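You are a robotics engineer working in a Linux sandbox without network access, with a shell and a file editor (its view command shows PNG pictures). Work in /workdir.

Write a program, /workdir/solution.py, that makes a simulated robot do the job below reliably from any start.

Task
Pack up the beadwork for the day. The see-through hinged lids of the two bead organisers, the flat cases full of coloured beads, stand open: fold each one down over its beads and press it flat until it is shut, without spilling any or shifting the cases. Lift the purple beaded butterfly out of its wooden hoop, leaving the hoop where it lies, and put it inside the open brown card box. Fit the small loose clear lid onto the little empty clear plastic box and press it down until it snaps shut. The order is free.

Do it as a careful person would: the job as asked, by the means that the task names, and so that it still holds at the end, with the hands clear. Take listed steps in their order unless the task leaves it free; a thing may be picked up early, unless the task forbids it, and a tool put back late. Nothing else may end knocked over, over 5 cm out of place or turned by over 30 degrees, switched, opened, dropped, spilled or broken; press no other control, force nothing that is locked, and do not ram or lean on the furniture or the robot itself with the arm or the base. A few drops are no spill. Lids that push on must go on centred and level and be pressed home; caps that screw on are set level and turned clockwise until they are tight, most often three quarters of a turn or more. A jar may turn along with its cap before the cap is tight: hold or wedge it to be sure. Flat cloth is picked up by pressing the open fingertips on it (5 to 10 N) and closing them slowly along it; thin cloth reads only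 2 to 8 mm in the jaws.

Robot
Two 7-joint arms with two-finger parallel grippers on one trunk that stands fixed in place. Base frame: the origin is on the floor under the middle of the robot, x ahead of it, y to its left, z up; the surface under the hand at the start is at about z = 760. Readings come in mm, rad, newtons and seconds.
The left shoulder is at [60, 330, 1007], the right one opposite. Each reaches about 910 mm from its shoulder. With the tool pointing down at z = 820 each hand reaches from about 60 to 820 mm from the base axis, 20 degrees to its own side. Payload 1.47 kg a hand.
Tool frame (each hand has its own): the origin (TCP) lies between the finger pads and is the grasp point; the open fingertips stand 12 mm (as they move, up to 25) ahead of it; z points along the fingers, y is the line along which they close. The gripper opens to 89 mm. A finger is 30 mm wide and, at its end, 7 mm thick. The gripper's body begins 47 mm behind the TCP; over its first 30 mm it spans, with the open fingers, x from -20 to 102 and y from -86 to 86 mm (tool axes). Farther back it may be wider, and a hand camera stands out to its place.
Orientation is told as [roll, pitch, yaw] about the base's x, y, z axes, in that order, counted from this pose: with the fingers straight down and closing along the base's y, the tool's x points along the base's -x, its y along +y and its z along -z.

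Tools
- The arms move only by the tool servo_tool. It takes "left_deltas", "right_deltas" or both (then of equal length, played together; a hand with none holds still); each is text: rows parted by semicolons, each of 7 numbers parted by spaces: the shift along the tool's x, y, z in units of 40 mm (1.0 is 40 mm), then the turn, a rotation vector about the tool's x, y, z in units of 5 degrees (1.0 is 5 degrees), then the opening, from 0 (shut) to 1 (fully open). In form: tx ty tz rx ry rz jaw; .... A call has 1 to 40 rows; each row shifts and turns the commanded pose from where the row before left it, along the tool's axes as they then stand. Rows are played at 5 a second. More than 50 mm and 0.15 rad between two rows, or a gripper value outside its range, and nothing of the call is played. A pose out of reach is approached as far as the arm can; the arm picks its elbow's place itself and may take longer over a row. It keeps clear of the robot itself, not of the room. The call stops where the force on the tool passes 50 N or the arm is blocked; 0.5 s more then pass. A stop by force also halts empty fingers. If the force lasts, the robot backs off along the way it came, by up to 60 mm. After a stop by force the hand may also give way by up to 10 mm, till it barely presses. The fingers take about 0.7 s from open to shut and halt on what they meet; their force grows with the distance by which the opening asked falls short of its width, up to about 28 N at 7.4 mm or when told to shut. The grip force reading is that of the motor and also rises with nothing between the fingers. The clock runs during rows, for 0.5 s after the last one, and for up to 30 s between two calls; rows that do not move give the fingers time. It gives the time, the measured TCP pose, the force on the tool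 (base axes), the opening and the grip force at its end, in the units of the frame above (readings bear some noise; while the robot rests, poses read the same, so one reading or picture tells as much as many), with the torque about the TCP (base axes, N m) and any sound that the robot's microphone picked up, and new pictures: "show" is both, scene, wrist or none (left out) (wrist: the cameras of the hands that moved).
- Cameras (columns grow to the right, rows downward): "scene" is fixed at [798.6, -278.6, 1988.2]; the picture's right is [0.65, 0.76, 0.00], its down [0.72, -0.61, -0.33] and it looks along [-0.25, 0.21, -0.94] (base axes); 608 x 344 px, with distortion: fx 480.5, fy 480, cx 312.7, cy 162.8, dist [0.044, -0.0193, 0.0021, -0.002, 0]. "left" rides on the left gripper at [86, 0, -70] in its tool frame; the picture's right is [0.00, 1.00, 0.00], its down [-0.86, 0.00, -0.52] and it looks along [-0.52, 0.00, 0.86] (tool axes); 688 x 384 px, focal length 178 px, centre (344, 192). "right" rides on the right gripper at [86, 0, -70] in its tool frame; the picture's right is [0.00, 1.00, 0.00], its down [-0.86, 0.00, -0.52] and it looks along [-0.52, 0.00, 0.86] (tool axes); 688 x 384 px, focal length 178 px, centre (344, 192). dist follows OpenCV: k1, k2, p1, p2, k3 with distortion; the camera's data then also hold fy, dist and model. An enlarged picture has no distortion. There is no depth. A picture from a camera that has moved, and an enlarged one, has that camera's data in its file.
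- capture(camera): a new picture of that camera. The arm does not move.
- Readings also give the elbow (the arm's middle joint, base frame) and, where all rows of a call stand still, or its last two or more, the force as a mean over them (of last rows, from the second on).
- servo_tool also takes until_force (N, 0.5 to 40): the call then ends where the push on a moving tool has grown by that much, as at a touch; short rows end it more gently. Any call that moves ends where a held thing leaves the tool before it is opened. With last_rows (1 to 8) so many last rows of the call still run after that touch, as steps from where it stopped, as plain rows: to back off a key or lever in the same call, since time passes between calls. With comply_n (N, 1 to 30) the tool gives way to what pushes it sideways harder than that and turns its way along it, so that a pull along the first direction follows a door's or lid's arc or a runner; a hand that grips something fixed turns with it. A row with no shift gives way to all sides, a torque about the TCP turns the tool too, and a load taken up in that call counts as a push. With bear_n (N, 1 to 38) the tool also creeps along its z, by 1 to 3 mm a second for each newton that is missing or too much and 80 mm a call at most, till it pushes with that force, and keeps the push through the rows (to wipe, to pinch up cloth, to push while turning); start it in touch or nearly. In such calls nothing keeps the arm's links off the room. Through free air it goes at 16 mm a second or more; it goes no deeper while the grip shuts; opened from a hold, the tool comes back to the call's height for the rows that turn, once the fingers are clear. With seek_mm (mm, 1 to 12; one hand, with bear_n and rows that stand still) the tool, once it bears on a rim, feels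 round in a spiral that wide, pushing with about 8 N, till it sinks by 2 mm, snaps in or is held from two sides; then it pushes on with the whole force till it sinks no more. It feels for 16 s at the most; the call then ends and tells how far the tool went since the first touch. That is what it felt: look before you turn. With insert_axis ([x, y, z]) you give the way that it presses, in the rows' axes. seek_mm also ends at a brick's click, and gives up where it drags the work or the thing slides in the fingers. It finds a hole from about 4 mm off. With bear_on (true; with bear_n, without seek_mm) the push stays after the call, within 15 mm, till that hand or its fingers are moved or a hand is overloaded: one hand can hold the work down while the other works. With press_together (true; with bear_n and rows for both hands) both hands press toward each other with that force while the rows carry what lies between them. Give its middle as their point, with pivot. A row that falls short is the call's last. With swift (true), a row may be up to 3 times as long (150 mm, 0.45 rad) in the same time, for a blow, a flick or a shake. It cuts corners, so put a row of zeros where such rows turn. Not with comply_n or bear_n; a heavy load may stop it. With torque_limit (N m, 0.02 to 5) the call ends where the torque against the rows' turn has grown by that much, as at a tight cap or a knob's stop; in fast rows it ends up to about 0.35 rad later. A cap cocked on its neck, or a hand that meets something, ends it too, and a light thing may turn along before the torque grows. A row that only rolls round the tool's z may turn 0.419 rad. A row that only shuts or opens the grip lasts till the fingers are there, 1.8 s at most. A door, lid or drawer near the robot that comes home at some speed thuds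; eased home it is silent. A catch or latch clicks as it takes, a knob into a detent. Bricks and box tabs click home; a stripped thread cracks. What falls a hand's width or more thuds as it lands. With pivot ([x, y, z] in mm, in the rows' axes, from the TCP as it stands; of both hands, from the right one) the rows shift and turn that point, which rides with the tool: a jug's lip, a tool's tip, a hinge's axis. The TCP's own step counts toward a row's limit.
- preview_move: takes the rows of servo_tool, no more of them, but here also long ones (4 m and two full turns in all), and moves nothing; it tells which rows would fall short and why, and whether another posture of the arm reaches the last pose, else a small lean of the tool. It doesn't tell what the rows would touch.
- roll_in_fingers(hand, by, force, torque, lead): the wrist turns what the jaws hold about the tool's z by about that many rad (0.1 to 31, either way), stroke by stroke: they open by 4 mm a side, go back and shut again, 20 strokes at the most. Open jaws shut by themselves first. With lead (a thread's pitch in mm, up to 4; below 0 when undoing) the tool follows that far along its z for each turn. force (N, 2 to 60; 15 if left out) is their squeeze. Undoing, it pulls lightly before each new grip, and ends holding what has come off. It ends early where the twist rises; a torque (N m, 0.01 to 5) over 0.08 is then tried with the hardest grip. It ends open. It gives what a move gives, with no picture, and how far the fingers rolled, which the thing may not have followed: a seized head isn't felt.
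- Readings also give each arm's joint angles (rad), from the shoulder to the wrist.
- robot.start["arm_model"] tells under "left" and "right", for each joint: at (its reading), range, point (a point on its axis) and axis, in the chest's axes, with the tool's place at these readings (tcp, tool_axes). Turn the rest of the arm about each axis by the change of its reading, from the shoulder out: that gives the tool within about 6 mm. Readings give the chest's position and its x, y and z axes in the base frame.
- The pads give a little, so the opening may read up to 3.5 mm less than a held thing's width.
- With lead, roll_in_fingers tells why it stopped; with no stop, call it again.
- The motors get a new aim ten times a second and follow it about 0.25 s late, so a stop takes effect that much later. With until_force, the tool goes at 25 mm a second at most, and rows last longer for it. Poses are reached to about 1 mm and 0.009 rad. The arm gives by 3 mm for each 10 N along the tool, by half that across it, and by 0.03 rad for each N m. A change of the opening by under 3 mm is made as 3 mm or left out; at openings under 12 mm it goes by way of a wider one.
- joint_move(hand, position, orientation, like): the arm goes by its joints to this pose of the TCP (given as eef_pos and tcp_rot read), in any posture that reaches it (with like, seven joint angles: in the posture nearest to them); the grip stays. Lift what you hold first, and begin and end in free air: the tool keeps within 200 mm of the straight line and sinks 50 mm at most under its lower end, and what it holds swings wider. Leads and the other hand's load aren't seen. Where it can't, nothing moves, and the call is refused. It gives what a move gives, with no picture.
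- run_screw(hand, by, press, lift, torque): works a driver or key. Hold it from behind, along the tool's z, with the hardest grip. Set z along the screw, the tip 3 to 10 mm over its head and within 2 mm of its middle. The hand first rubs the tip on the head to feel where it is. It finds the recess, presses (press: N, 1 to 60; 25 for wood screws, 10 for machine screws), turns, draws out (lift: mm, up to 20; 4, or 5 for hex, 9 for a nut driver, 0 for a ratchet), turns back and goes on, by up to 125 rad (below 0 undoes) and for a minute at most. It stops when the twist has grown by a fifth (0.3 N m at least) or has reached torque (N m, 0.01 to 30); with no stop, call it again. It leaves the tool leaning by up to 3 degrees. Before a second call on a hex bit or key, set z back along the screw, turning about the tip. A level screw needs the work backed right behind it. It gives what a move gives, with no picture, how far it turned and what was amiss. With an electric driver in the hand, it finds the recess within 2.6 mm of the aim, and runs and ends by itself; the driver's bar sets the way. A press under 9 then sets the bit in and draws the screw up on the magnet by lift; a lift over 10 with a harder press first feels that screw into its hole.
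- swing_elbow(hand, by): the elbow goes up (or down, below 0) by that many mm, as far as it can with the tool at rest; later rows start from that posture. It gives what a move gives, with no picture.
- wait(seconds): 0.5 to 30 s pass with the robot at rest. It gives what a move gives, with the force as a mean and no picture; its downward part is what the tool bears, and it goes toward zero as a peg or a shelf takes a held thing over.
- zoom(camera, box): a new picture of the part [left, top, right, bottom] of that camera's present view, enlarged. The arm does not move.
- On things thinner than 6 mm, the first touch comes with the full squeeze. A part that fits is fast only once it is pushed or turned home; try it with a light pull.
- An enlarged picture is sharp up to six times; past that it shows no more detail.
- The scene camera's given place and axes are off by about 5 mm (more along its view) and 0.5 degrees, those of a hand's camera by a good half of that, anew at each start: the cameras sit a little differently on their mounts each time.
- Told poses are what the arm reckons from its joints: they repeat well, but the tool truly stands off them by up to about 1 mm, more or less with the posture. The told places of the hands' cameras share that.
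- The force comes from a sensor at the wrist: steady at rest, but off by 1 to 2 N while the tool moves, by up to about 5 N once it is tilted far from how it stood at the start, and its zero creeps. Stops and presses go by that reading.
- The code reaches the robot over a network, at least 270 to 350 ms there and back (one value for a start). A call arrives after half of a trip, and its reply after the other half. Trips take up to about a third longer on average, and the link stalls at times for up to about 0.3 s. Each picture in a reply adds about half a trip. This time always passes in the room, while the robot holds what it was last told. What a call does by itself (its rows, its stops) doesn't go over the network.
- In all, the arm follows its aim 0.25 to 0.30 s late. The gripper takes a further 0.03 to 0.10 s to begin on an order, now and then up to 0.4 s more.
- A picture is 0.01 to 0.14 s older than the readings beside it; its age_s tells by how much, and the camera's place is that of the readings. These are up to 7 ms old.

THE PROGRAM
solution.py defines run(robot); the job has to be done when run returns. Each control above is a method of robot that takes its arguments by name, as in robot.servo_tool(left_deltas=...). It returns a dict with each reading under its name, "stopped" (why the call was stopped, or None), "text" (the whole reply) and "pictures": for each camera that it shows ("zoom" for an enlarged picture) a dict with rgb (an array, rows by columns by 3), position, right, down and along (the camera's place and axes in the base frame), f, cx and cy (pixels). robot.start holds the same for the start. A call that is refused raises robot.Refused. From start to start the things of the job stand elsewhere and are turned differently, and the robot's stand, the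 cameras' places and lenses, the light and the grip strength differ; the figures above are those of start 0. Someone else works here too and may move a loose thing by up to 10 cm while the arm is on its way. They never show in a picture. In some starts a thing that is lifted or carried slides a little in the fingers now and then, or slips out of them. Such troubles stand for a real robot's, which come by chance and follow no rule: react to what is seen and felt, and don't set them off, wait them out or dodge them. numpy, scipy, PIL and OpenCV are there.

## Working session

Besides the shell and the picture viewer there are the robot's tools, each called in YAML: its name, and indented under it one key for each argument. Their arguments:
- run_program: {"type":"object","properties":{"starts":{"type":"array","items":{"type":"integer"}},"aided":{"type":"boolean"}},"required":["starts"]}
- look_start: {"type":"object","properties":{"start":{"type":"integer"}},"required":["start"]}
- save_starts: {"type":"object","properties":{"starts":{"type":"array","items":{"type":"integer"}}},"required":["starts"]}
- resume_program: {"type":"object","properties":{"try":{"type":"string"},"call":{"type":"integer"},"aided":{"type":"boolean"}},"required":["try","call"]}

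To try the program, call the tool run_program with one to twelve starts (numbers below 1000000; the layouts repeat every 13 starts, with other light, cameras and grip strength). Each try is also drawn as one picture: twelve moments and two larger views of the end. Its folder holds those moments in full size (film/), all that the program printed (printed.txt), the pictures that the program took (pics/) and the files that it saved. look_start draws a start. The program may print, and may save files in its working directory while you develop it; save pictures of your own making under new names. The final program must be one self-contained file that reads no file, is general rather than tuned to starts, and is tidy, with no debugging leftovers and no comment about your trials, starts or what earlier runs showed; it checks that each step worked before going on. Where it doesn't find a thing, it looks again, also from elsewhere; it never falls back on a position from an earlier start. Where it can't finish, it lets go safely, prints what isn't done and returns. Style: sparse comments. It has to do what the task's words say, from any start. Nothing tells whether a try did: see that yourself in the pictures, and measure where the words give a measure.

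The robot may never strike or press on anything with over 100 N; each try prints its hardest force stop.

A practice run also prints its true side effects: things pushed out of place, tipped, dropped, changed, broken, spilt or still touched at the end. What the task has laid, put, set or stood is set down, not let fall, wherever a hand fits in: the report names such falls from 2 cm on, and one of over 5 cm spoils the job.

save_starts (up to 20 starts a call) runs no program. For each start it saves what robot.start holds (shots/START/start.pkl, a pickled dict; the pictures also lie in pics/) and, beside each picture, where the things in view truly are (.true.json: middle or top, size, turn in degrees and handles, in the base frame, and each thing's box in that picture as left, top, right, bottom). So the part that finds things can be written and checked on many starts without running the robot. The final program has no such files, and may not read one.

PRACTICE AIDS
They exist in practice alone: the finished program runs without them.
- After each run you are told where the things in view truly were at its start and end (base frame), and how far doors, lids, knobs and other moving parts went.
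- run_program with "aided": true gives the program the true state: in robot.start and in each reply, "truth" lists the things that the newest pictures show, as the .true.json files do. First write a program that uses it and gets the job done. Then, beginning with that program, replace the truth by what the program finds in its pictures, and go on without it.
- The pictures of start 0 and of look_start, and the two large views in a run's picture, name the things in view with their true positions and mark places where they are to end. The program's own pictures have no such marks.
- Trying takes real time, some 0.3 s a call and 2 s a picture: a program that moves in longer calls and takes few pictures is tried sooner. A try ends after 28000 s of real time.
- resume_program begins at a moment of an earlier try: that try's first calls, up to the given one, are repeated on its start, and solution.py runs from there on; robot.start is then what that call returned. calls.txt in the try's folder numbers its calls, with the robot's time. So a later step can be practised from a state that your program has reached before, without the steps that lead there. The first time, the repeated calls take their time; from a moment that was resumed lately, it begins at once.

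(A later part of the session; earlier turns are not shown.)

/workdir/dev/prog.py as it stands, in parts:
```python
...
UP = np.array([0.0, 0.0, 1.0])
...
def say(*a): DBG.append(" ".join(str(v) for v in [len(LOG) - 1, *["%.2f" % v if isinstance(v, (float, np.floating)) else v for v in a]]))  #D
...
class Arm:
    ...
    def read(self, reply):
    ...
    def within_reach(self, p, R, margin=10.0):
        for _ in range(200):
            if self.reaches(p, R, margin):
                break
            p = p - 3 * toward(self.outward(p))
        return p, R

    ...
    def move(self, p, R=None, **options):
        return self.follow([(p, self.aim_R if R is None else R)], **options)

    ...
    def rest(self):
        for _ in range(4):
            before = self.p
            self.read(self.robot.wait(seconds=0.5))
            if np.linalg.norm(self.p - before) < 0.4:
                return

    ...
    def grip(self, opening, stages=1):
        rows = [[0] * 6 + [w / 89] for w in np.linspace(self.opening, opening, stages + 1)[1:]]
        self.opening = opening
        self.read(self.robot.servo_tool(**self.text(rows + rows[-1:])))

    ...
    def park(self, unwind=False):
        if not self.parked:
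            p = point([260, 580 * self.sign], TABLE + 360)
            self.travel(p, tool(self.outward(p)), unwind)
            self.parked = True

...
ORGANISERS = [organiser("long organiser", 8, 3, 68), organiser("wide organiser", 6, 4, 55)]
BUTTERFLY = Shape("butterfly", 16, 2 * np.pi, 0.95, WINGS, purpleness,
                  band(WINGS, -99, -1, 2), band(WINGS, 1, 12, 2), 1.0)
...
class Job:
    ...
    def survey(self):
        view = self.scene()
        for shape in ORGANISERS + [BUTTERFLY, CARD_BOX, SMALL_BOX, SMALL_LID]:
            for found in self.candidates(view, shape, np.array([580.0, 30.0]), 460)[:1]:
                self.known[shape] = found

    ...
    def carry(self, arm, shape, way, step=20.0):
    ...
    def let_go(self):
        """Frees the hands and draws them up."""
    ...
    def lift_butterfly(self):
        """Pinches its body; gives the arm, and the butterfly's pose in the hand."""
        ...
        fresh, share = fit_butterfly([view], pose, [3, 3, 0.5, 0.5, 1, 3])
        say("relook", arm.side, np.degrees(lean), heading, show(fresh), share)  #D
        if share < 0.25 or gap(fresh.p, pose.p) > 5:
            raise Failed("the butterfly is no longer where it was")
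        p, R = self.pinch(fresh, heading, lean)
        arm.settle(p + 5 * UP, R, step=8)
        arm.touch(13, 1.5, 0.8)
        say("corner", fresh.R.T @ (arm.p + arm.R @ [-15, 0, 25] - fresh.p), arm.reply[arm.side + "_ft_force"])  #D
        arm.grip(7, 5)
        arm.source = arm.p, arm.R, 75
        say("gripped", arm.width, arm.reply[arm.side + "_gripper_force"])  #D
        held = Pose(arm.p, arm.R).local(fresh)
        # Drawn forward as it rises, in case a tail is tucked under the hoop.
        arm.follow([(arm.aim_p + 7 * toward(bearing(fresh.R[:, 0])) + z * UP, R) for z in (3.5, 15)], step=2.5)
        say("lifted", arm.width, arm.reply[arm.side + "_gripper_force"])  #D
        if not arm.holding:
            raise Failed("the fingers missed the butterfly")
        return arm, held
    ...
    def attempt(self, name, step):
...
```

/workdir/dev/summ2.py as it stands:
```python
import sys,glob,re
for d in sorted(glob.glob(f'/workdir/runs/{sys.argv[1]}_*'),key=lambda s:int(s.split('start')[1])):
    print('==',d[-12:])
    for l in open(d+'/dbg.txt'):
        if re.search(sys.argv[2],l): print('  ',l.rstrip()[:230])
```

run_program:
  starts: [5,104,112,7]

```text
start 5: the program ran to its end; ended at 437 s after 226 calls; force stops 0; side effects: none; picture: runs/039_start5/film.png
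truly, at the start (base frame, mm): cut bead organiser lid middle [659.0, -113.0, 831.0], turned to 91.0 degrees (shut 0.0, open 180.0); seed bead organiser lid middle [626.0, 189.0, 846.0], turned to 91.0 degrees (shut 0.0, open 180.0); beaded felt butterfly middle [778.0, 15.0, 777.0], turned -90.0 degrees; brown gift box top [288.0, -65.0, 761.0], turned 66.0 degrees; small findings box middle [378.0, 173.0, 769.0], turned 138.0 degrees; spray bottle trigger middle [348.0, -747.0, 935.0], turned to -0.0 degrees (shut 0.0, open 20.0); spray bottle middle [385.0, -747.0, 870.0], turned 0.0 degrees; brown gift box lid middle [370.0, -630.0, 767.0], turned -90.0 degrees; iron heat dial middle [665.0, -670.0, 844.0], turned to 0.0 degrees (shut 0.0, open 270.0); rubber stamp middle [255.0, -740.0, 799.0], turned -10.0 degrees; iron middle [650.0, -670.0, 841.0], turned 0.0 degrees; ink pad lid middle [323.0, -832.0, 762.0], turned to 180.0 degrees (shut 0.0, open 180.0); order card middle [245.0, -625.0, 760.0], turned -93.0 degrees; silicone iron rest middle [650.0, -670.0, 762.0], turned -90.0 degrees; hand vacuum middle [614.0, -832.0, 836.0], turned 0.0 degrees; ink pad middle [249.0, -832.0, 766.0], turned -90.0 degrees
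truly, at the end (base frame, mm): cut bead organiser lid middle [697.0, -73.0, 786.0], turned to -0.0 degrees (shut 0.0, open 180.0); seed bead organiser lid middle [679.0, 140.0, 786.0], turned to -0.0 degrees (shut 0.0, open 180.0); beaded felt butterfly middle [287.0, -63.0, 764.0], turned -28.0 degrees; brown gift box top [288.0, -65.0, 761.0], turned 66.0 degrees; small findings box middle [378.0, 173.0, 769.0], turned 138.0 degrees; spray bottle trigger middle [348.0, -747.0, 935.0], turned to -0.0 degrees (shut 0.0, open 20.0); spray bottle middle [385.0, -747.0, 870.0], turned 0.0 degrees; order card middle [245.0, -625.0, 760.0], turned -93.0 degrees; brown gift box lid middle [370.0, -630.0, 767.0], turned -90.0 degrees; rubber stamp middle [255.0, -740.0, 799.0], turned -10.0 degrees; lilac floss skein middle [306.0, 774.0, 768.0], turned -101.0 degrees; coral floss skein middle [495.0, 512.0, 767.0], turned -92.0 degrees; ink pad middle [249.0, -832.0, 766.0], turned -90.0 degrees; ink pad lid middle [323.0, -832.0, 762.0], turned to 180.0 degrees (shut 0.0, open 180.0); teal floss skein middle [519.0, 510.0, 767.0], turned -89.0 degrees
truly, parts that move: cut bead organiser lid turns from 0 (shut) to 180 (open) degrees: 91 at the start, -0 to 91 on the way, -0 at the end; seed bead organiser lid turns from 0 (shut) to 180 (open) degrees: 91 at the start, -0 to 91 on the way, -0 at the end; spray bottle trigger turns from 0 (shut) to 20 (open) degrees: -0 at the start, -0 to -0 on the way, -0 at the end; iron heat dial turns from 0 (shut) to 270 (open) degrees: 0 at the start, 0 to 0 on the way, 0 at the end; ink pad lid turns from 0 (shut) to 180 (open) degrees: 180 at the start, 180 to 180 on the way, 180 at the end; bead spinner power button slides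 from 0 (shut) to 2 (open) mm: -0 at the start, -0 to -0 on the way, -0 at the end; embroidery hoop thumbscrew turns from 0 (shut) to 1440 (open) degrees: -0 at the start, -0 to -0 on the way, 0 at the end; light box power button slides from 0 (shut) to 2 (open) mm: -0 at the start, -0 to -0 on the way, -0 at the end
{'butterfly': [(0, 0.35), (0, 0.29), (1, 0.18)]}
Trying to put the butterfly in the card box: the butterfly slipped out.
Trying to put the butterfly in the card box: the butterfly slipped out.
Trying to put the butterfly in the card box: the butterfly slipped out.
All done.

start 104: the program ran to its end; ended at 458 s after 251 calls; force stops 0; side effects: none; picture: runs/039_start104/film.png
truly, at the start (base frame, mm): cut bead organiser lid middle [709.0, -113.0, 831.0], turned to 91.0 degrees (shut 0.0, open 180.0); seed bead organiser lid middle [676.0, 189.0, 846.0], turned to 91.0 degrees (shut 0.0, open 180.0); beaded felt butterfly middle [828.0, 15.0, 777.0], turned -90.0 degrees; brown gift box top [312.0, 259.0, 761.0], turned 69.0 degrees; small findings box middle [306.0, 87.0, 769.0], turned 149.0 degrees; spray bottle trigger middle [398.0, -747.0, 935.0], turned to -0.0 degrees (shut 0.0, open 20.0); spray bottle middle [435.0, -747.0, 870.0], turned 0.0 degrees; brown gift box lid middle [420.0, -630.0, 767.0], turned -90.0 degrees; brown gift box middle [312.0, 259.0, 777.0], turned 69.0 degrees; rubber stamp middle [305.0, -740.0, 799.0], turned -10.0 degrees; iron heat dial middle [715.0, -670.0, 844.0], turned to 0.0 degrees (shut 0.0, open 270.0); order card middle [295.0, -625.0, 760.0], turned -93.0 degrees; ink pad lid middle [373.0, -832.0, 762.0], turned to 180.0 degrees (shut 0.0, open 180.0); iron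 middle [700.0, -670.0, 841.0], turned 0.0 degrees; ink pad middle [299.0, -832.0, 766.0], turned -90.0 degrees; hand vacuum middle [664.0, -832.0, 836.0], turned 0.0 degrees
truly, at the end (base frame, mm): cut bead organiser lid middle [747.0, -73.0, 786.0], turned to -0.0 degrees (shut 0.0, open 180.0); seed bead organiser lid middle [729.0, 140.0, 786.0], turned to -0.0 degrees (shut 0.0, open 180.0); beaded felt butterfly middle [324.0, 256.0, 764.0], turned 23.0 degrees; brown gift box top [312.0, 259.0, 761.0], turned 69.0 degrees; small findings box middle [306.0, 87.0, 769.0], turned 149.0 degrees; order card middle [295.0, -625.0, 760.0], turned -93.0 degrees; rubber stamp middle [305.0, -740.0, 799.0], turned -10.0 degrees; spray bottle middle [435.0, -747.0, 870.0], turned 0.0 degrees; brown gift box lid middle [420.0, -630.0, 767.0], turned -90.0 degrees; lilac floss skein middle [356.0, 774.0, 768.0], turned -101.0 degrees; ink pad middle [299.0, -832.0, 766.0], turned -90.0 degrees
truly, parts that move: cut bead organiser lid turns from 0 (shut) to 180 (open) degrees: 91 at the start, -0 to 91 on the way, -0 at the end; seed bead organiser lid turns from 0 (shut) to 180 (open) degrees: 91 at the start, -0 to 91 on the way, -0 at the end; spray bottle trigger turns from 0 (shut) to 20 (open) degrees: -0 at the start, -0 to -0 on the way, -0 at the end; iron heat dial turns from 0 (shut) to 270 (open) degrees: 0 at the start, 0 to 0 on the way, 0 at the end; ink pad lid turns from 0 (shut) to 180 (open) degrees: 180 at the start, 180 to 180 on the way, 180 at the end; embroidery hoop thumbscrew turns from 0 (shut) to 1440 (open) degrees: -0 at the start, -0 to -0 on the way, 0 at the end
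{'butterfly': [(0, 0.56), (0, 0.6), (1, 0.15)]}
Trying to put the butterfly in the card box: the fingers missed the butterfly.
Trying to put the butterfly in the card box: the butterfly slipped out.
Trying to put the butterfly in the card box: the butterfly slipped out.
Trying to put the butterfly in the card box: the butterfly slipped out.
All done.

start 112: the program ran to its end; ended at 440 s after 245 calls; force stops 0; side effects: none; picture: runs/039_start112/film.png
truly, at the start (base frame, mm): cut bead organiser lid middle [659.0, -63.0, 831.0], turned to 91.0 degrees (shut 0.0, open 180.0); seed bead organiser lid middle [626.0, 239.0, 846.0], turned to 91.0 degrees (shut 0.0, open 180.0); beaded felt butterfly middle [778.0, 65.0, 777.0], turned -90.0 degrees; brown gift box top [363.0, 282.0, 761.0], turned -126.0 degrees; small findings box middle [246.0, -23.0, 769.0], turned 45.0 degrees; spray bottle trigger middle [348.0, -697.0, 935.0], turned to -0.0 degrees (shut 0.0, open 20.0); spray bottle middle [385.0, -697.0, 870.0], turned 0.0 degrees; brown gift box lid middle [370.0, -580.0, 767.0], turned -90.0 degrees; brown gift box middle [363.0, 282.0, 777.0], turned -126.0 degrees; rubber stamp middle [255.0, -690.0, 799.0], turned -10.0 degrees; order card middle [245.0, -575.0, 760.0], turned -93.0 degrees; iron heat dial middle [665.0, -620.0, 844.0], turned to 0.0 degrees (shut 0.0, open 270.0); ink pad lid middle [323.0, -782.0, 762.0], turned to 180.0 degrees (shut 0.0, open 180.0); ink pad middle [249.0, -782.0, 766.0], turned -90.0 degrees; iron middle [650.0, -620.0, 841.0], turned 0.0 degrees; seed bead organiser middle [679.0, 190.0, 775.0], turned 47.0 degrees
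truly, at the end (base frame, mm): cut bead organiser lid middle [697.0, -23.0, 786.0], turned to -0.0 degrees (shut 0.0, open 180.0); seed bead organiser lid middle [679.0, 190.0, 786.0], turned to -0.0 degrees (shut 0.0, open 180.0); beaded felt butterfly middle [369.0, 281.0, 764.0], turned 9.0 degrees; brown gift box top [360.0, 282.0, 761.0], turned -126.0 degrees; small findings box middle [246.0, -23.0, 769.0], turned 45.0 degrees; spray bottle trigger middle [348.0, -697.0, 935.0], turned to -0.0 degrees (shut 0.0, open 20.0); spray bottle middle [385.0, -697.0, 870.0], turned 0.0 degrees; rubber stamp middle [255.0, -690.0, 799.0], turned -10.0 degrees; order card middle [245.0, -575.0, 760.0], turned -93.0 degrees; brown gift box lid middle [370.0, -580.0, 767.0], turned -90.0 degrees; ink pad middle [249.0, -782.0, 766.0], turned -90.0 degrees; ink pad lid middle [323.0, -782.0, 762.0], turned to 180.0 degrees (shut 0.0, open 180.0); coral floss skein middle [495.0, 562.0, 767.0], turned -92.0 degrees; lilac floss skein middle [306.0, 824.0, 768.0], turned -101.0 degrees; teal floss skein middle [519.0, 560.0, 767.0], turned -89.0 degrees
truly, parts that move: cut bead organiser lid turns from 0 (shut) to 180 (open) degrees: 91 at the start, -0 to 91 on the way, -0 at the end; seed bead organiser lid turns from 0 (shut) to 180 (open) degrees: 91 at the start, -0 to 91 on the way, -0 at the end; spray bottle trigger turns from 0 (shut) to 20 (open) degrees: -0 at the start, -0 to -0 on the way, -0 at the end; iron heat dial turns from 0 (shut) to 270 (open) degrees: 0 at the start, 0 to 0 on the way, 0 at the end; ink pad lid turns from 0 (shut) to 180 (open) degrees: 180 at the start, 180 to 180 on the way, 180 at the end; bead spinner power button slides from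 0 (shut) to 2 (open) mm: -0 at the start, -0 to -0 on the way, -0 at the end; embroidery hoop thumbscrew turns from 0 (shut) to 1440 (open) degrees: -0 at the start, -0 to -0 on the way, 0 at the end
{'butterfly': [(0, 0.21), (0, 0.6), (1, 0.06)]}
Trying to put the butterfly in the card box: the fingers missed the butterfly.
Trying to put the butterfly in the card box: the butterfly slipped out.
Trying to put the butterfly in the card box: the butterfly slipped out.
Trying to put the butterfly in the card box: the butterfly slipped out.
All done.

start 7: the program ran to its end; ended at 479 s after 261 calls; force stops 0; side effects: none; picture: runs/039_start7/film.png
truly, at the start (base frame, mm): cut bead organiser lid middle [659.0, -63.0, 831.0], turned to 91.0 degrees (shut 0.0, open 180.0); seed bead organiser lid middle [626.0, 239.0, 846.0], turned to 91.0 degrees (shut 0.0, open 180.0); beaded felt butterfly middle [778.0, 65.0, 777.0], turned -90.0 degrees; brown gift box top [315.0, 328.0, 761.0], turned -166.0 degrees; small findings box middle [345.0, -226.0, 769.0], turned -172.0 degrees; small findings box lid middle [430.0, -110.0, 763.0], turned -90.0 degrees; brown gift box middle [315.0, 328.0, 777.0], turned -166.0 degrees; tailor's chalk middle [562.0, -243.0, 763.0], turned -55.0 degrees; cut bead organiser middle [698.0, -22.0, 775.0], turned 137.0 degrees; seed bead organiser middle [679.0, 190.0, 775.0], turned 47.0 degrees; black felt sheet middle [674.0, 102.0, 764.0], turned -90.0 degrees; coral floss skein middle [495.0, 562.0, 767.0], turned -92.0 degrees
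truly, at the end (base frame, mm): cut bead organiser lid middle [697.0, -23.0, 786.0], turned to -0.0 degrees (shut 0.0, open 180.0); seed bead organiser lid middle [679.0, 190.0, 786.0], turned to -0.0 degrees (shut 0.0, open 180.0); beaded felt butterfly middle [306.0, 338.0, 764.0], turned 148.0 degrees; brown gift box top [314.0, 328.0, 761.0], turned -166.0 degrees; small findings box middle [345.0, -226.0, 769.0], turned -172.0 degrees; spray bottle trigger middle [348.0, -697.0, 935.0], turned to -0.0 degrees (shut 0.0, open 20.0); spray bottle middle [385.0, -697.0, 870.0], turned 0.0 degrees; rubber stamp middle [255.0, -690.0, 799.0], turned -10.0 degrees; order card middle [245.0, -575.0, 760.0], turned -93.0 degrees; brown gift box lid middle [370.0, -580.0, 767.0], turned -90.0 degrees; ink pad middle [249.0, -782.0, 766.0], turned -90.0 degrees; ink pad lid middle [323.0, -782.0, 762.0], turned to 180.0 degrees (shut 0.0, open 180.0); coral floss skein middle [495.0, 562.0, 767.0], turned -92.0 degrees; lilac floss skein middle [306.0, 824.0, 768.0], turned -101.0 degrees; brown gift box middle [314.0, 328.0, 777.0], turned -166.0 degrees; teal floss skein middle [519.0, 560.0, 767.0], turned -89.0 degrees
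truly, parts that move: cut bead organiser lid turns from 0 (shut) to 180 (open) degrees: 91 at the start, -0 to 91 on the way, -0 at the end; seed bead organiser lid turns from 0 (shut) to 180 (open) degrees: 91 at the start, -0 to 91 on the way, -0 at the end; iron heat dial turns from 0 (shut) to 270 (open) degrees: 0 at the start, 0 to 0 on the way, 0 at the end; hand vacuum power button slides from 0 (shut) to 2 (open) mm: -0 at the start, -0 to -0 on the way, -0 at the end; bead spinner power button slides from 0 (shut) to 2 (open) mm: -0 at the start, -0 to -0 on the way, -0 at the end; embroidery hoop thumbscrew turns from 0 (shut) to 1440 (open) degrees: -0 at the start, -0 to -0 on the way, 0 at the end; light box power button slides from 0 (shut) to 2 (open) mm: -0 at the start, -0 to -0 on the way, -0 at the end; spray bottle trigger turns from 0 (shut) to 20 (open) degrees: -0 at the start, -0 to -0 on the way, -0 at the end
{'butterfly': [(0, 0.67), (0, 0.94), (1, 0.1)]}
Trying to put the butterfly in the card box: the butterfly slipped out.
Trying to put the butterfly in the card box: the butterfly slipped out.
Trying to put the butterfly in the card box: the butterfly slipped out.
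Trying to put the butterfly in the card box: the butterfly slipped out.
All done.
```

```bash
cd /workdir && python3 dev/summ2.py 039 'DROP |FAILED|butterfly \[.*\] 0|corner|gripped|lifted|STOP|set down' | grep -v "sight" | cut -c1-170 | sed 's/stopped in row\(.*\)(.*left the tool.*is now the measured one/LEFT\1/' | awk '/gripped/{g=$0;next} /corner/{c=$3" "$4" "$5" "$6;next} /lifted/{print "   ",c,g,$0;next} {print}' | cut -c1-140
```

```text
== s/039_start5
   -1 candidates butterfly [791.7  12. ] 1.33 [783.8 -85.3] 0.77
   11 butterfly [782.9  17.7 777.5  -1.   -8.7 -18.8] 0.60
    [ 5.2 0.3 -0.2]    12 gripped 10.40 11.80    12 lifted 10.10 7.20
   12 DROP 0 0.35 [797.5  13.4 844.3] 6.10
   13 FAILED the butterfly slipped out
   17 butterfly [785.8  12.7 774.3  -5.5  -3.2 -16.5] 0.61
    [ 6.2 -0.3 0.4]    18 gripped 10.80 11.30    18 lifted 9.70 7.00
   18 DROP 0 0.29 [799.7  12.  840.9] 6.80
   19 FAILED the butterfly slipped out
   23 butterfly [787.6   5.6 774.4  -6.9  -3.2 -20.4] 0.57
    [5.1 0.2 0.7] [-0.6,    24 gripped 9.70 12.10    24 lifted 9.70 6.80
   24 DROP 1 0.18 [699.8 -48.9 879.8] 7.20
   25 FAILED the butterfly slipped out
   29 butterfly [700.  -47.3 788.5   1.3   0.1 -35.4] 0.54
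    [ 4.7 -0.5 2.    30 gripped 11.20 11.60    30 lifted 9.70 7.50
   31 set down [287.5 -56.4 763.4] True
   34 butterfly [286.5 -56.6 763.6   1.9  -0.8  43. ] 0.68
== s/039_start7
   -1 candidates butterfly [792.7  69.8] 1.36 [743.6 -27.2] 0.80
   11 butterfly [783.5  68.8 777.3  -1.1  -8.3 -18.8] 0.59
    [ 5.4 -0.9 -0.1]    12 gripped 11.70 11.10    12 lifted 10.50 9.10
   12 DROP 0 0.67 [800.   63.4 864.4] 6.20
   13 FAILED the butterfly slipped out
   17 butterfly [791.2  64.4 778.1  -1.7  -8.7 -13. ] 0.58
    [ 4.8 0. -1.2]    18 gripped 11.70 11.20    18 lifted 9.80 6.90
   18 DROP 0 0.94 [807.4  61.1 879.7] 7.00
   19 FAILED the butterfly slipped out
   23 butterfly [797.4  64.7 778.8  -0.9  -9.8 -18.1] 0.58
    [ 4.8 -0.6 -2.3]    24 gripped 10.50 9.70    24 lifted 11.70 10.70
   24 DROP 1 0.10 [775.5  93.1 878.1] 6.20
   25 FAILED the butterfly slipped out
   29 butterfly [782.1  88.  775.    7.2   1.1 -14.9] 0.61
    [ 5.5 -0. 0.3]    30 gripped 10.90 12.00    30 lifted 9.80 7.40
   31 STOP left LEFT 1  [298.  322.7 879.3] []
   31 FAILED the butterfly slipped out
   36 butterfly [ 308.   328.   763.6    1.2   -0.6 -142.4] 0.69
    [5.1 0.2 1.5] [0.0,    37 gripped 11.30 11.70    37 lifted 10.10 6.70
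   38 set down [306.2 331.5 763.6] True
   41 butterfly [ 306.8  332.   763.3    1.2   -0.6 -140.8] 0.67
== 039_start104
   -1 candidates butterfly [826.8   9.5] 1.36 [820.3 -86.7] 0.79
   11 butterfly [833.1  19.6 777.8  -1.3  -8.3 -18.6] 0.58
    [ 5. 0.4 -0.6]    12 gripped 6.10 0.10    12 lifted 6.10 0.00
   12 FAILED the fingers missed the butterfly
   16 butterfly [837.1  18.4 774.   -7.3  -3.3 -17.5] 0.60
    [4.9 0.2 0.2] [-0.1,    17 gripped 10.40 12.90    17 lifted 9.40 6.90
   17 DROP 0 0.56 [846.9  19.  855.5] 6.80
   18 FAILED the butterfly slipped out
   22 butterfly [840.1  12.2 774.1  -6.6  -3.6 -19.1] 0.57
    [ 4.4 -0.9 0.2]    23 gripped 10.40 10.90    23 lifted 9.40 6.50
   23 DROP 0 0.60 [847.9  12.4 859.6] 6.80
   24 FAILED the butterfly slipped out
   28 butterfly [839.8   7.1 774.7  -6.2  -5.2 -22.8] 0.57
    [ 4.6 -0.6 -0.    29 gripped 10.10 12.80    29 lifted 9.40 6.00
   29 DROP 1 0.15 [762.7  60.6 879.6] 7.60
   30 FAILED the butterfly slipped out
   34 butterfly [781.9  49.3 780.2   9.9  13.1   2.1] 0.60
    [5.6 0. 0.2] [-0.6,    35 gripped 11.20 14.50    35 lifted 9.40 6.80
   36 set down [317.6 260.6 766. ] True
   39 butterfly [317.6 259.7 763.2   0.5  -1.3  93.9] 0.69
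== 039_start112
   -1 candidates butterfly [790.6  63.6] 1.37 [782.6 -33.3] 0.77
   11 butterfly [783.7  69.1 776.7  -1.2  -8.7 -18.5] 0.56
   12 STOP left LEFT 7  [798.7  63.5 815.2] []
    [ 5.5 -0.5 0.2]    12 gripped 11.50 11.50    12 lifted 6.80 0.00
   12 FAILED the fingers missed the butterfly
   16 butterfly [788.9  64.1 777.7  -0.9  -8.7 -21. ] 0.61
    [ 5.5 -0. -0.5]    17 gripped 11.20 11.00    17 lifted 9.60 7.20
   17 DROP 0 0.21 [805.1  57.7 837.8] 7.20
   18 FAILED the butterfly slipped out
   22 butterfly [795.2  61.6 778.3  -0.3  -9.3 -25.1] 0.57
    [ 4.4 -0.4 -1.    23 gripped 10.80 10.50    23 lifted 9.60 7.60
   23 DROP 0 0.60 [808.9  54.3 860.4] 7.60
   24 FAILED the butterfly slipped out
   28 butterfly [802.1  60.7 778.6  -0.4 -10.  -21.7] 0.57
    [ 5. 0.6 -1.7]    29 gripped 10.80 12.50    29 lifted 9.20 7.70
   29 DROP 1 0.06 [785.5  79.3 877.9] 7.20
   30 FAILED the butterfly slipped out
   34 butterfly [788.5  82.5 774.4   3.4  -5.9 -12.1] 0.59
    [4.5 0.2 2. ]    35 gripped 10.30 10.80    35 lifted 9.60 7.80
   36 set down [371.1 284.2 764.1] True
   39 butterfly [365.  285.1 763.1   0.3  -0.3  79.8] 0.69
```

```bash
cd /workdir && grep -n "snap\|servo" runs/039_start112/calls.txt | sed -n 1,3p; python3 - <<'EOF'
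s=open('/workdir/dev/prog.py').read()
s=s.replace('''        arm.grip(7, 5)
''','''        if PRE[0]: arm.move(arm.aim_p - PRE[0] * UP); arm.rest()
        say("pre", PRE, arm.reply[arm.side + "_ft_force"], fresh.R.T @ (arm.p + arm.R @ [-15, 0, 25] - fresh.p))
        arm.grip(PRE[1], 5)
''')
s+='''
PRE=[0,7]
def do(self):
    for arm in self.arms: arm.park(unwind=True)
    self.survey()
    for shape in ORGANISERS: self.attempt("org", partial(self.shut_organiser, shape))
    for k in range(12):
        PRE[:]=[(0,7),(0.8,7),(1.6,7)][k%3]
        try:
            arm, held = self.lift_butterfly()
            p, R, _ = arm.source
            self.carry(arm, BUTTERFLY, [arm.within_reach(p + 60*UP, R, 3)], 10)
            q = arm.aim_p
            for n in range(2):
                self.carry(arm, BUTTERFLY, [(q - 15*UP, R), (q, R), (q - 40*R[:,1], R), (q, R)], 45)
            say("RESULT", PRE, "ok", arm.width, arm.reply[arm.side + "_gripper_force"])
        except Failed as e:
            say("RESULT", PRE, e)
        self.let_go()
Job.do=do
'''
open('/workdir/solution.py','w').write(s)
EOF
python3 -c "import solution"
```

```text
1:1 0.9 s servo_tool
3:3 6.1 s servo_tool
4:4 7.3 s servo_tool
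```

run_program:
  starts: [104,112,105]

```text
start 104: the program ran to its end; ended at 847 s after 458 calls; force stops 0; side effects: none; picture: runs/040_start104/film.png
truly, at the start (base frame, mm): cut bead organiser lid middle [709.0, -113.0, 831.0], turned to 91.0 degrees (shut 0.0, open 180.0); seed bead organiser lid middle [676.0, 189.0, 846.0], turned to 91.0 degrees (shut 0.0, open 180.0); beaded felt butterfly middle [828.0, 15.0, 777.0], turned -90.0 degrees; brown gift box top [312.0, 259.0, 761.0], turned 69.0 degrees; small findings box middle [306.0, 87.0, 769.0], turned 149.0 degrees; spray bottle trigger middle [398.0, -747.0, 935.0], turned to -0.0 degrees (shut 0.0, open 20.0); spray bottle middle [435.0, -747.0, 870.0], turned 0.0 degrees; brown gift box lid middle [420.0, -630.0, 767.0], turned -90.0 degrees; brown gift box middle [312.0, 259.0, 777.0], turned 69.0 degrees; rubber stamp middle [305.0, -740.0, 799.0], turned -10.0 degrees; iron heat dial middle [715.0, -670.0, 844.0], turned to 0.0 degrees (shut 0.0, open 270.0); order card middle [295.0, -625.0, 760.0], turned -93.0 degrees; ink pad lid middle [373.0, -832.0, 762.0], turned to 180.0 degrees (shut 0.0, open 180.0); iron middle [700.0, -670.0, 841.0], turned 0.0 degrees; ink pad middle [299.0, -832.0, 766.0], turned -90.0 degrees; hand vacuum middle [664.0, -832.0, 836.0], turned 0.0 degrees
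truly, at the end (base frame, mm): cut bead organiser lid middle [747.0, -73.0, 786.0], turned to -0.0 degrees (shut 0.0, open 180.0); seed bead organiser lid middle [729.0, 140.0, 786.0], turned to -0.0 degrees (shut 0.0, open 180.0); beaded felt butterfly middle [838.0, 44.0, 773.0], turned -74.0 degrees; brown gift box top [312.0, 259.0, 761.0], turned 69.0 degrees; small findings box middle [306.0, 87.0, 769.0], turned 149.0 degrees; embroidery hoop inner ring middle [823.0, 38.0, 770.0], turned -89.0 degrees; embroidery hoop outer ring middle [830.0, 37.0, 769.0], turned -103.0 degrees; blue floss bobbin middle [858.0, 124.0, 767.0], turned -31.0 degrees; grid mat middle [758.0, 50.0, 761.0], turned -90.0 degrees; purple felt offcut middle [819.0, 131.0, 765.0], turned -90.0 degrees; black felt sheet middle [724.0, 52.0, 764.0], turned -90.0 degrees; purple felt strip middle [912.0, -57.0, 764.0], its own corners [[827.0, -46.0, 765.0], [827.0, -72.0, 765.0], [997.0, -68.0, 764.0], [997.0, -42.0, 764.0]], 100% lying open; cut bead organiser middle [748.0, -72.0, 775.0], turned 137.0 degrees; seed bead organiser middle [729.0, 140.0, 775.0], turned 47.0 degrees; thimble middle [964.0, 155.0, 773.0], turned -90.0 degrees; teaspoon middle [1025.0, -10.0, 767.0], turned -87.0 degrees
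truly, parts that move: cut bead organiser lid turns from 0 (shut) to 180 (open) degrees: 91 at the start, -0 to 91 on the way, -0 at the end; seed bead organiser lid turns from 0 (shut) to 180 (open) degrees: 91 at the start, -0 to 91 on the way, -0 at the end; spray bottle trigger turns from 0 (shut) to 20 (open) degrees: -0 at the start, -0 to -0 on the way, -0 at the end; iron heat dial turns from 0 (shut) to 270 (open) degrees: 0 at the start, 0 to 0 on the way, 0 at the end; ink pad lid turns from 0 (shut) to 180 (open) degrees: 180 at the start, 180 to 180 on the way, 180 at the end; embroidery hoop thumbscrew turns from 0 (shut) to 1440 (open) degrees: -0 at the start, -0 to -0 on the way, 0 at the end

start 112: the program ran to its end; ended at 847 s after 454 calls; force stops 0; side effects: none; picture: runs/040_start112/film.png
truly, at the start (base frame, mm): cut bead organiser lid middle [659.0, -63.0, 831.0], turned to 91.0 degrees (shut 0.0, open 180.0); seed bead organiser lid middle [626.0, 239.0, 846.0], turned to 91.0 degrees (shut 0.0, open 180.0); beaded felt butterfly middle [778.0, 65.0, 777.0], turned -90.0 degrees; brown gift box top [363.0, 282.0, 761.0], turned -126.0 degrees; small findings box middle [246.0, -23.0, 769.0], turned 45.0 degrees; spray bottle trigger middle [348.0, -697.0, 935.0], turned to -0.0 degrees (shut 0.0, open 20.0); spray bottle middle [385.0, -697.0, 870.0], turned 0.0 degrees; brown gift box lid middle [370.0, -580.0, 767.0], turned -90.0 degrees; brown gift box middle [363.0, 282.0, 777.0], turned -126.0 degrees; rubber stamp middle [255.0, -690.0, 799.0], turned -10.0 degrees; order card middle [245.0, -575.0, 760.0], turned -93.0 degrees; iron heat dial middle [665.0, -620.0, 844.0], turned to 0.0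 degrees (shut 0.0, open 270.0); ink pad lid middle [323.0, -782.0, 762.0], turned to 180.0 degrees (shut 0.0, open 180.0); ink pad middle [249.0, -782.0, 766.0], turned -90.0 degrees; iron middle [650.0, -620.0, 841.0], turned 0.0 degrees; seed bead organiser middle [679.0, 190.0, 775.0], turned 47.0 degrees
truly, at the end (base frame, mm): cut bead organiser lid middle [697.0, -23.0, 786.0], turned to -0.0 degrees (shut 0.0, open 180.0); seed bead organiser lid middle [679.0, 191.0, 786.0], turned to -0.0 degrees (shut 0.0, open 180.0); beaded felt butterfly middle [773.0, 72.0, 772.0], turned -95.0 degrees; brown gift box top [363.0, 282.0, 761.0], turned -126.0 degrees; small findings box middle [246.0, -23.0, 769.0], turned 45.0 degrees; embroidery hoop inner ring middle [788.0, 71.0, 770.0], turned -94.0 degrees; embroidery hoop outer ring middle [795.0, 71.0, 769.0], turned -94.0 degrees; grid mat middle [708.0, 100.0, 761.0], turned -90.0 degrees; blue floss bobbin middle [807.0, 171.0, 767.0], turned -28.0 degrees; purple felt strip middle [862.0, -7.0, 764.0], its own corners [[776.0, 2.0, 765.0], [778.0, -24.0, 765.0], [947.0, -16.0, 764.0], [946.0, 10.0, 764.0]], 100% lying open; purple felt offcut middle [767.0, 177.0, 765.0], turned -88.0 degrees; black felt sheet middle [674.0, 103.0, 764.0], turned -90.0 degrees; cut bead organiser middle [698.0, -21.0, 775.0], turned 137.0 degrees; seed bead organiser middle [679.0, 190.0, 775.0], turned 47.0 degrees; thimble middle [914.0, 205.0, 773.0], turned -90.0 degrees; teaspoon middle [975.0, 40.0, 767.0], turned -87.0 degrees
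truly, parts that move: cut bead organiser lid turns from 0 (shut) to 180 (open) degrees: 91 at the start, -0 to 91 on the way, -0 at the end; seed bead organiser lid turns from 0 (shut) to 180 (open) degrees: 91 at the start, -0 to 91 on the way, -0 at the end; spray bottle trigger turns from 0 (shut) to 20 (open) degrees: -0 at the start, -0 to -0 on the way, -0 at the end; iron heat dial turns from 0 (shut) to 270 (open) degrees: 0 at the start, 0 to 0 on the way, 0 at the end; ink pad lid turns from 0 (shut) to 180 (open) degrees: 180 at the start, 180 to 180 on the way, 180 at the end; bead spinner power button slides from 0 (shut) to 2 (open) mm: -0 at the start, -0 to -0 on the way, -0 at the end; embroidery hoop thumbscrew turns from 0 (shut) to 1440 (open) degrees: -0 at the start, -0 to -0 on the way, 0 at the end

start 105: the program ran to its end; ended at 756 s after 413 calls; force stops 0; side effects: none; picture: runs/040_start105/film.png
truly, at the start (base frame, mm): cut bead organiser lid middle [659.0, -113.0, 831.0], turned to 91.0 degrees (shut 0.0, open 180.0); seed bead organiser lid middle [626.0, 189.0, 846.0], turned to 91.0 degrees (shut 0.0, open 180.0); beaded felt butterfly middle [778.0, 15.0, 777.0], turned -90.0 degrees; brown gift box top [302.0, 291.0, 761.0], turned -11.0 degrees; small findings box middle [335.0, -69.0, 769.0], turned -35.0 degrees; brown gift box middle [302.0, 291.0, 777.0], turned -11.0 degrees; small findings box lid middle [430.0, -160.0, 763.0], turned -90.0 degrees; tailor's chalk middle [562.0, -293.0, 763.0], turned -55.0 degrees; seed bead organiser middle [679.0, 140.0, 775.0], turned 47.0 degrees
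truly, at the end (base frame, mm): cut bead organiser lid middle [697.0, -73.0, 786.0], turned to -0.0 degrees (shut 0.0, open 180.0); seed bead organiser lid middle [679.0, 140.0, 786.0], turned to -0.0 degrees (shut 0.0, open 180.0); beaded felt butterfly middle [800.0, -12.0, 776.0], turned -95.0 degrees; brown gift box top [302.0, 291.0, 761.0], turned -11.0 degrees; small findings box middle [335.0, -69.0, 769.0], turned -35.0 degrees; embroidery hoop outer ring middle [797.0, 26.0, 769.0], turned -83.0 degrees; embroidery hoop inner ring middle [790.0, 25.0, 769.0], turned -82.0 degrees; purple felt strip middle [862.0, -60.0, 764.0], its own corners [[776.0, -58.0, 765.0], [779.0, -83.0, 765.0], [948.0, -63.0, 764.0], [945.0, -37.0, 764.0]], 100% lying open; grid mat middle [708.0, 50.0, 761.0], turned -90.0 degrees; blue floss bobbin middle [807.0, 124.0, 767.0], turned -27.0 degrees; cut bead organiser middle [698.0, -72.0, 775.0], turned 137.0 degrees; purple felt offcut middle [771.0, 129.0, 765.0], turned -85.0 degrees; black felt sheet middle [674.0, 52.0, 764.0], turned -90.0 degrees; teaspoon middle [975.0, -10.0, 767.0], turned -87.0 degrees; seed bead organiser middle [679.0, 140.0, 775.0], turned 47.0 degrees; beading thread spool middle [925.0, 200.0, 784.0], turned -50.0 degrees
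truly, parts that move: cut bead organiser lid turns from 0 (shut) to 180 (open) degrees: 91 at the start, -0 to 91 on the way, -0 at the end; seed bead organiser lid turns from 0 (shut) to 180 (open) degrees: 91 at the start, -0 to 91 on the way, -0 at the end; spray bottle trigger turns from 0 (shut) to 20 (open) degrees: -0 at the start, -0 to -0 on the way, -0 at the end; ink pad lid turns from 0 (shut) to 180 (open) degrees: 180 at the start, 180 to 180 on the way, 180 at the end; iron heat dial turns from 0 (shut) to 270 (open) degrees: 0 at the start, 0 to 0 on the way, 0 at the end; bead spinner power button slides from 0 (shut) to 2 (open) mm: -0 at the start, -0 to -0 on the way, -0 at the end; embroidery hoop thumbscrew turns from 0 (shut) to 1440 (open) degrees: -0 at the start, -0 to -0 on the way, 0 at the end
```

```bash
cd /workdir && python3 dev/summ2.py 040 'RESULT|pre |gripped|lifted|STOP|relook' | sed 's/stopped in row\(.*\)(.*left the tool.*/LEFT\1/' | awk '/==/{print;next} /RESULT/{$1="";print acc,$0;acc="";next} {$1=""; acc=acc $0}' | sed 's/relook left//; s/  */ /g' | cut -c1-210
```

```text
== 040_start104
 30.00 0 [833.8 19.2 778. -0.2 -7.8 -19. ] 0.45 pre [0, 7] [0.3, 0.0, 0.6] [ 5.3 -0.4 -0.6] gripped 10.40 11.30 lifted 9.40 7.00 RESULT [0, 7] ok 9.40 6.30
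 35.00 0 [832. 18.7 772.9 -5.8 -2.4 -15.7] 0.42 pre [0.8, 7] [0.0, -0.5, 1.6] [4.6 1.1 0.9] gripped 10.40 11.40 lifted 8.60 6.60 RESULT [0.8, 7] ok 8.60 7.20
 35.00 0 [832.4 14.8 773.2 -5.6 -1.8 -16.1] 0.46 pre [1.6, 7] [-0.9, 0.1, 1.7] [ 4.4 -0.4 0.5] gripped 10.10 11.50 lifted 9.70 8.10 RESULT [1.6, 7] ok 9.40 7.30
 30.00 0 [831.4 18. 778.7 -6.4 -6.3 -15.6] 0.41 pre [0, 7] [-0.1, 0.2, -0.1] [ 5.1 -0.6 0.2] gripped 10.40 10.20 lifted 9.40 6.80 RESULT [0, 7] ok 8.60 6.50
 35.00 0 [826. 13.8 774.1 -5.2 -2.2 -15.2] 0.44 pre [0.8, 7] [-0.1, 0.5, 1.3] [ 4.6 -0.3 0.1] gripped 10.40 11.70 lifted 9.40 6.90 RESULT [0.8, 7] ok 8.60 6.40
 30.00 0 [826.6 9.5 773.7 -6.4 -2.6 -17.4] 0.46 pre [1.6, 7] [-1.3, 0.5, 2.0] [5.5 0.3 0.3] gripped 10.40 12.00 lifted 8.60 6.70 RESULT [1.6, 7] ok 8.60 7.10
 35.00 0 [826.5 4.6 773.6 -6.6 -2.6 -19.1] 0.43 pre [0, 7] [-0.6, 0.5, -0.2] [ 4.9 -0.6 0.4] gripped 10.40 13.10 lifted 9.70 9.20 STOP left LEFT 5 RESULT [0, 7] the butterfly slipped out
 35.00 0 [833.7 27.6 773.5 7. -2. -17.4] 0.49 pre [0.8, 7] [-0.4, 1.0, 2.0] [ 4.8 -0.1 0.5] gripped 10.10 10.90 lifted 9.40 7.40 RESULT [0.8, 7] ok 9.40 6.90
 35.00 0 [835.7 32.5 773.9 7.3 -2.1 -14.5] 0.47 pre [1.6, 7] [0.2, 0.8, 2.2] [5. 0.1 0.4] gripped 9.70 10.40 lifted 9.40 6.70 RESULT [1.6, 7] ok 9.40 7.60
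 35.00 0 [838.4 37.9 773.8 6.7 -1.2 -11.7] 0.47 pre [0, 7] [-0.9, 0.8, 0.3] [ 5.4 -0.4 0.3] gripped 10.80 10.50 lifted 9.70 7.00 RESULT [0, 7] ok 9.40 6.50
 35.00 0 [840.1 43.3 774.1 7.4 -1.3 -8.7] 0.48 pre [0.8, 7] [-0.8, 0.9, 1.8] [ 5. -0.4 0.8] gripped 10.10 10.40 lifted 9.40 7.10 RESULT [0.8, 7] ok 9.40 7.30
 40.00 0 [840.4 46.1 773.9 7.7 -2.2 -5.9] 0.49 pre [1.6, 7] [-1.1, 1.3, 2.3] [ 5.2 -0. 0.6] gripped 9.40 7.70 lifted 9.40 6.00 RESULT [1.6, 7] ok 9.40 6.00
== 040_start105
 15.00 0 [784.4 17.9 778.5 -0.6 -7.8 -18.9] 0.52 pre [0, 7] [0.1, 0.3, -0.3] [ 4.9 -0. 0.2] gripped 11.50 12.80 lifted 10.40 8.40 RESULT [0, 7] ok 9.50 5.80
 20.00 0 [780.5 14.2 778.1 -5.7 -4.2 -20.1] 0.49 pre [0.8, 7] [-0.3, -0.3, 1.4] [ 5.1 -0.2 0.7] gripped 11.20 9.80 lifted 10.10 7.30 RESULT [0.8, 7] ok 9.50 5.10
 15.00 0 [782.3 13.5 777.9 2.6 -6.1 -19.8] 0.47 pre [1.6, 7] [0.2, 0.1, 1.3] [ 4. 0.2 -1.7] gripped 12.40 13.60 STOP left LEFT 8 lifted 6.80 0.10 RESULT [1.6, 7] the fingers missed the butterfly
 20.00 0 [786.4 8. 778.5 6.2 -5.5 -21.3] 0.45 pre [0, 7] [0.4, 0.1, -0.2] [ 5.5 -0.5 -2.8] gripped 12.10 12.80 lifted 9.50 6.90 RESULT [0, 7] ok 9.20 6.20
 25.00 0 [789.3 6.8 778.1 9.8 -3.4 -21.4] 0.47 pre [0.8, 7] [0.1, 0.2, 1.0] [ 5.6 0.2 -2.9] gripped 9.20 8.80 STOP left LEFT 7 lifted 6.50 0.10 RESULT [0.8, 7] the fingers missed the butterfly
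 25.00 0 [796.5 7.9 776.9 9.2 -3. -19. ] 0.47 pre [1.6, 7] [0.5, 0.7, 1.3] [ 5.1 -0.5 -2.2] gripped 12.10 11.00 STOP left LEFT 6 lifted 7.20 0.00 RESULT [1.6, 7] the fingers missed the butterfly
 25.00 0 [802.6 11.6 777.1 8.6 -3.3 -16.5] 0.49 pre [0, 7] [-0.1, 0.1, -0.8] [ 5. -0.6 -2. ] gripped 12.40 11.00 lifted 10.10 6.40 RESULT [0, 7] ok 10.10 5.30
 25.00 0 [800.4 15. 777.2 3.5 -5.1 -12.5] 0.47 pre [0.8, 7] [-0.9, 0.2, 1.2] [ 5.1 -0.1 0. ] gripped 10.80 10.80 lifted 9.50 6.90 RESULT [0.8, 7] ok 9.20 6.20
 20.00 0 [800.4 11.4 779.1 -1.3 -7.8 -11.3] 0.50 pre [1.6, 7] [0.6, 0.0, 0.3] [ 5.1 -0.3 -1. ] gripped 12.40 15.70 STOP left LEFT 8 lifted 6.80 0.10 RESULT [1.6, 7] the fingers missed the butterfly
 20.00 0 [806.1 5.1 779.7 -1.9 -8.5 -12.7] 0.49 pre [0, 7] [-0.3, 0.5, -1.2] [ 4.6 -0.2 -1.2] gripped 12.40 13.10 lifted 10.10 6.90 RESULT [0, 7] ok 9.50 5.80
 30.00 0 [802.9 1.1 777. -8.2 -1.8 -16.4] 0.44 pre [0.8, 7] [0.4, 0.0, 0.6] [ 4.9 0.4 -0.9] gripped 13.10 14.80 lifted 10.80 9.30 STOP left LEFT 5 RESULT [0.8, 7] the butterfly slipped out
 25.00 0 [806.1 -6.3 778.6 -10.1 -3.6 -17.7] 0.47 pre [1.6, 7] [0.2, 0.0, 1.0] [ 5.3 0.3 -2.3] gripped 12.10 12.80 lifted 9.50 6.50 RESULT [1.6, 7] ok 9.50 5.70
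== 040_start112
 15.00 0 [784.2 68.9 778. -0.7 -8.1 -18.9] 0.49 pre [0, 7] [0.3, 0.6, 0.8] [ 5.5 0.5 -0.4] gripped 10.80 10.50 lifted 9.60 8.10 RESULT [0, 7] ok 9.60 7.40
 15.00 0 [780.6 72.9 779.7 -1.6 -8.7 -19.8] 0.43 pre [0.8, 7] [0.1, 0.5, 2.5] [4.7 0. 0.5] gripped 10.80 10.90 lifted 9.60 8.00 RESULT [0.8, 7] ok 9.20 7.10
 20.00 0 [775.9 70.3 777.1 -1.5 4. -21.7] 0.52 pre [1.6, 7] [-0.2, 0.5, 2.7] [4.2 0.3 0. ] gripped 9.60 9.20 lifted 9.20 4.90 RESULT [1.6, 7] ok 9.60 5.40
 25.00 0 [776.4 75.4 772.5 -0.2 7.5 -17.7] 0.41 pre [0, 7] [-0.5, -0.1, 1.3] [ 4.7 0.4 -0.4] gripped 11.20 11.50 lifted 9.60 8.60 RESULT [0, 7] ok 9.60 8.90
 25.00 0 [776.9 76.8 772.5 -0.9 6.7 -20.4] 0.40 pre [0.8, 7] [0.1, 0.1, 3.0] [ 5.3 -0.2 -0.3] gripped 10.30 10.30 lifted 9.20 7.60 RESULT [0.8, 7] ok 8.80 7.30
 25.00 0 [777.4 75.9 772.8 -0.9 7.1 -20.5] 0.39 pre [1.6, 7] [-1.4, 1.2, 3.5] [ 5.4 -0.8 -0.8] gripped 10.80 10.60 lifted 9.20 8.00 RESULT [1.6, 7] ok 9.20 7.70
 25.00 0 [777.9 75.7 772.8 -0.6 7.3 -19.7] 0.41 pre [0, 7] [-0.4, 0.6, 1.5] [ 5.4 -0.2 -0.8] gripped 10.80 10.10 lifted 9.60 8.20 RESULT [0, 7] ok 9.20 5.20
 25.00 0 [778.9 76. 772.4 -0.7 7.6 -20.4] 0.42 pre [0.8, 7] [-1.7, 0.9, 4.1] [ 5. 0.1 -0.3] gripped 10.80 10.20 lifted 9.60 8.10 RESULT [0.8, 7] ok 9.60 7.50
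 25.00 0 [779.5 76.5 772.7 -0.2 7.6 -23.2] 0.42 pre [1.6, 7] [-1.6, 1.0, 4.0] [ 5.8 -0.4 -1. ] gripped 10.30 11.00 lifted 9.20 8.10 RESULT [1.6, 7] ok 9.20 7.80
 25.00 0 [779.6 75.9 772.8 0. 7.1 -23. ] 0.39 pre [0, 7] [-1.0, 1.4, 1.4] [ 4.8 -0.2 -1. ] gripped 11.20 11.90 lifted 10.00 9.00 RESULT [0, 7] ok 9.60 8.50
 25.00 0 [779.7 75.7 772.3 -0.3 7.4 -22.5] 0.43 pre [0.8, 7] [-0.9, 0.5, 2.8] [ 4.8 -0.4 -0.2] gripped 10.30 10.30 lifted 9.20 7.70 RESULT [0.8, 7] ok 8.80 6.80
 25.00 0 [779.2 74.5 772.7 -1.2 7. -22.9] 0.41 pre [1.6, 7] [-1.9, 1.1, 3.2] [ 5.4 -0.2 -0.7] gripped 10.80 12.70 lifted 9.20 7.90 RESULT [1.6, 7] ok 9.20 7.30
```

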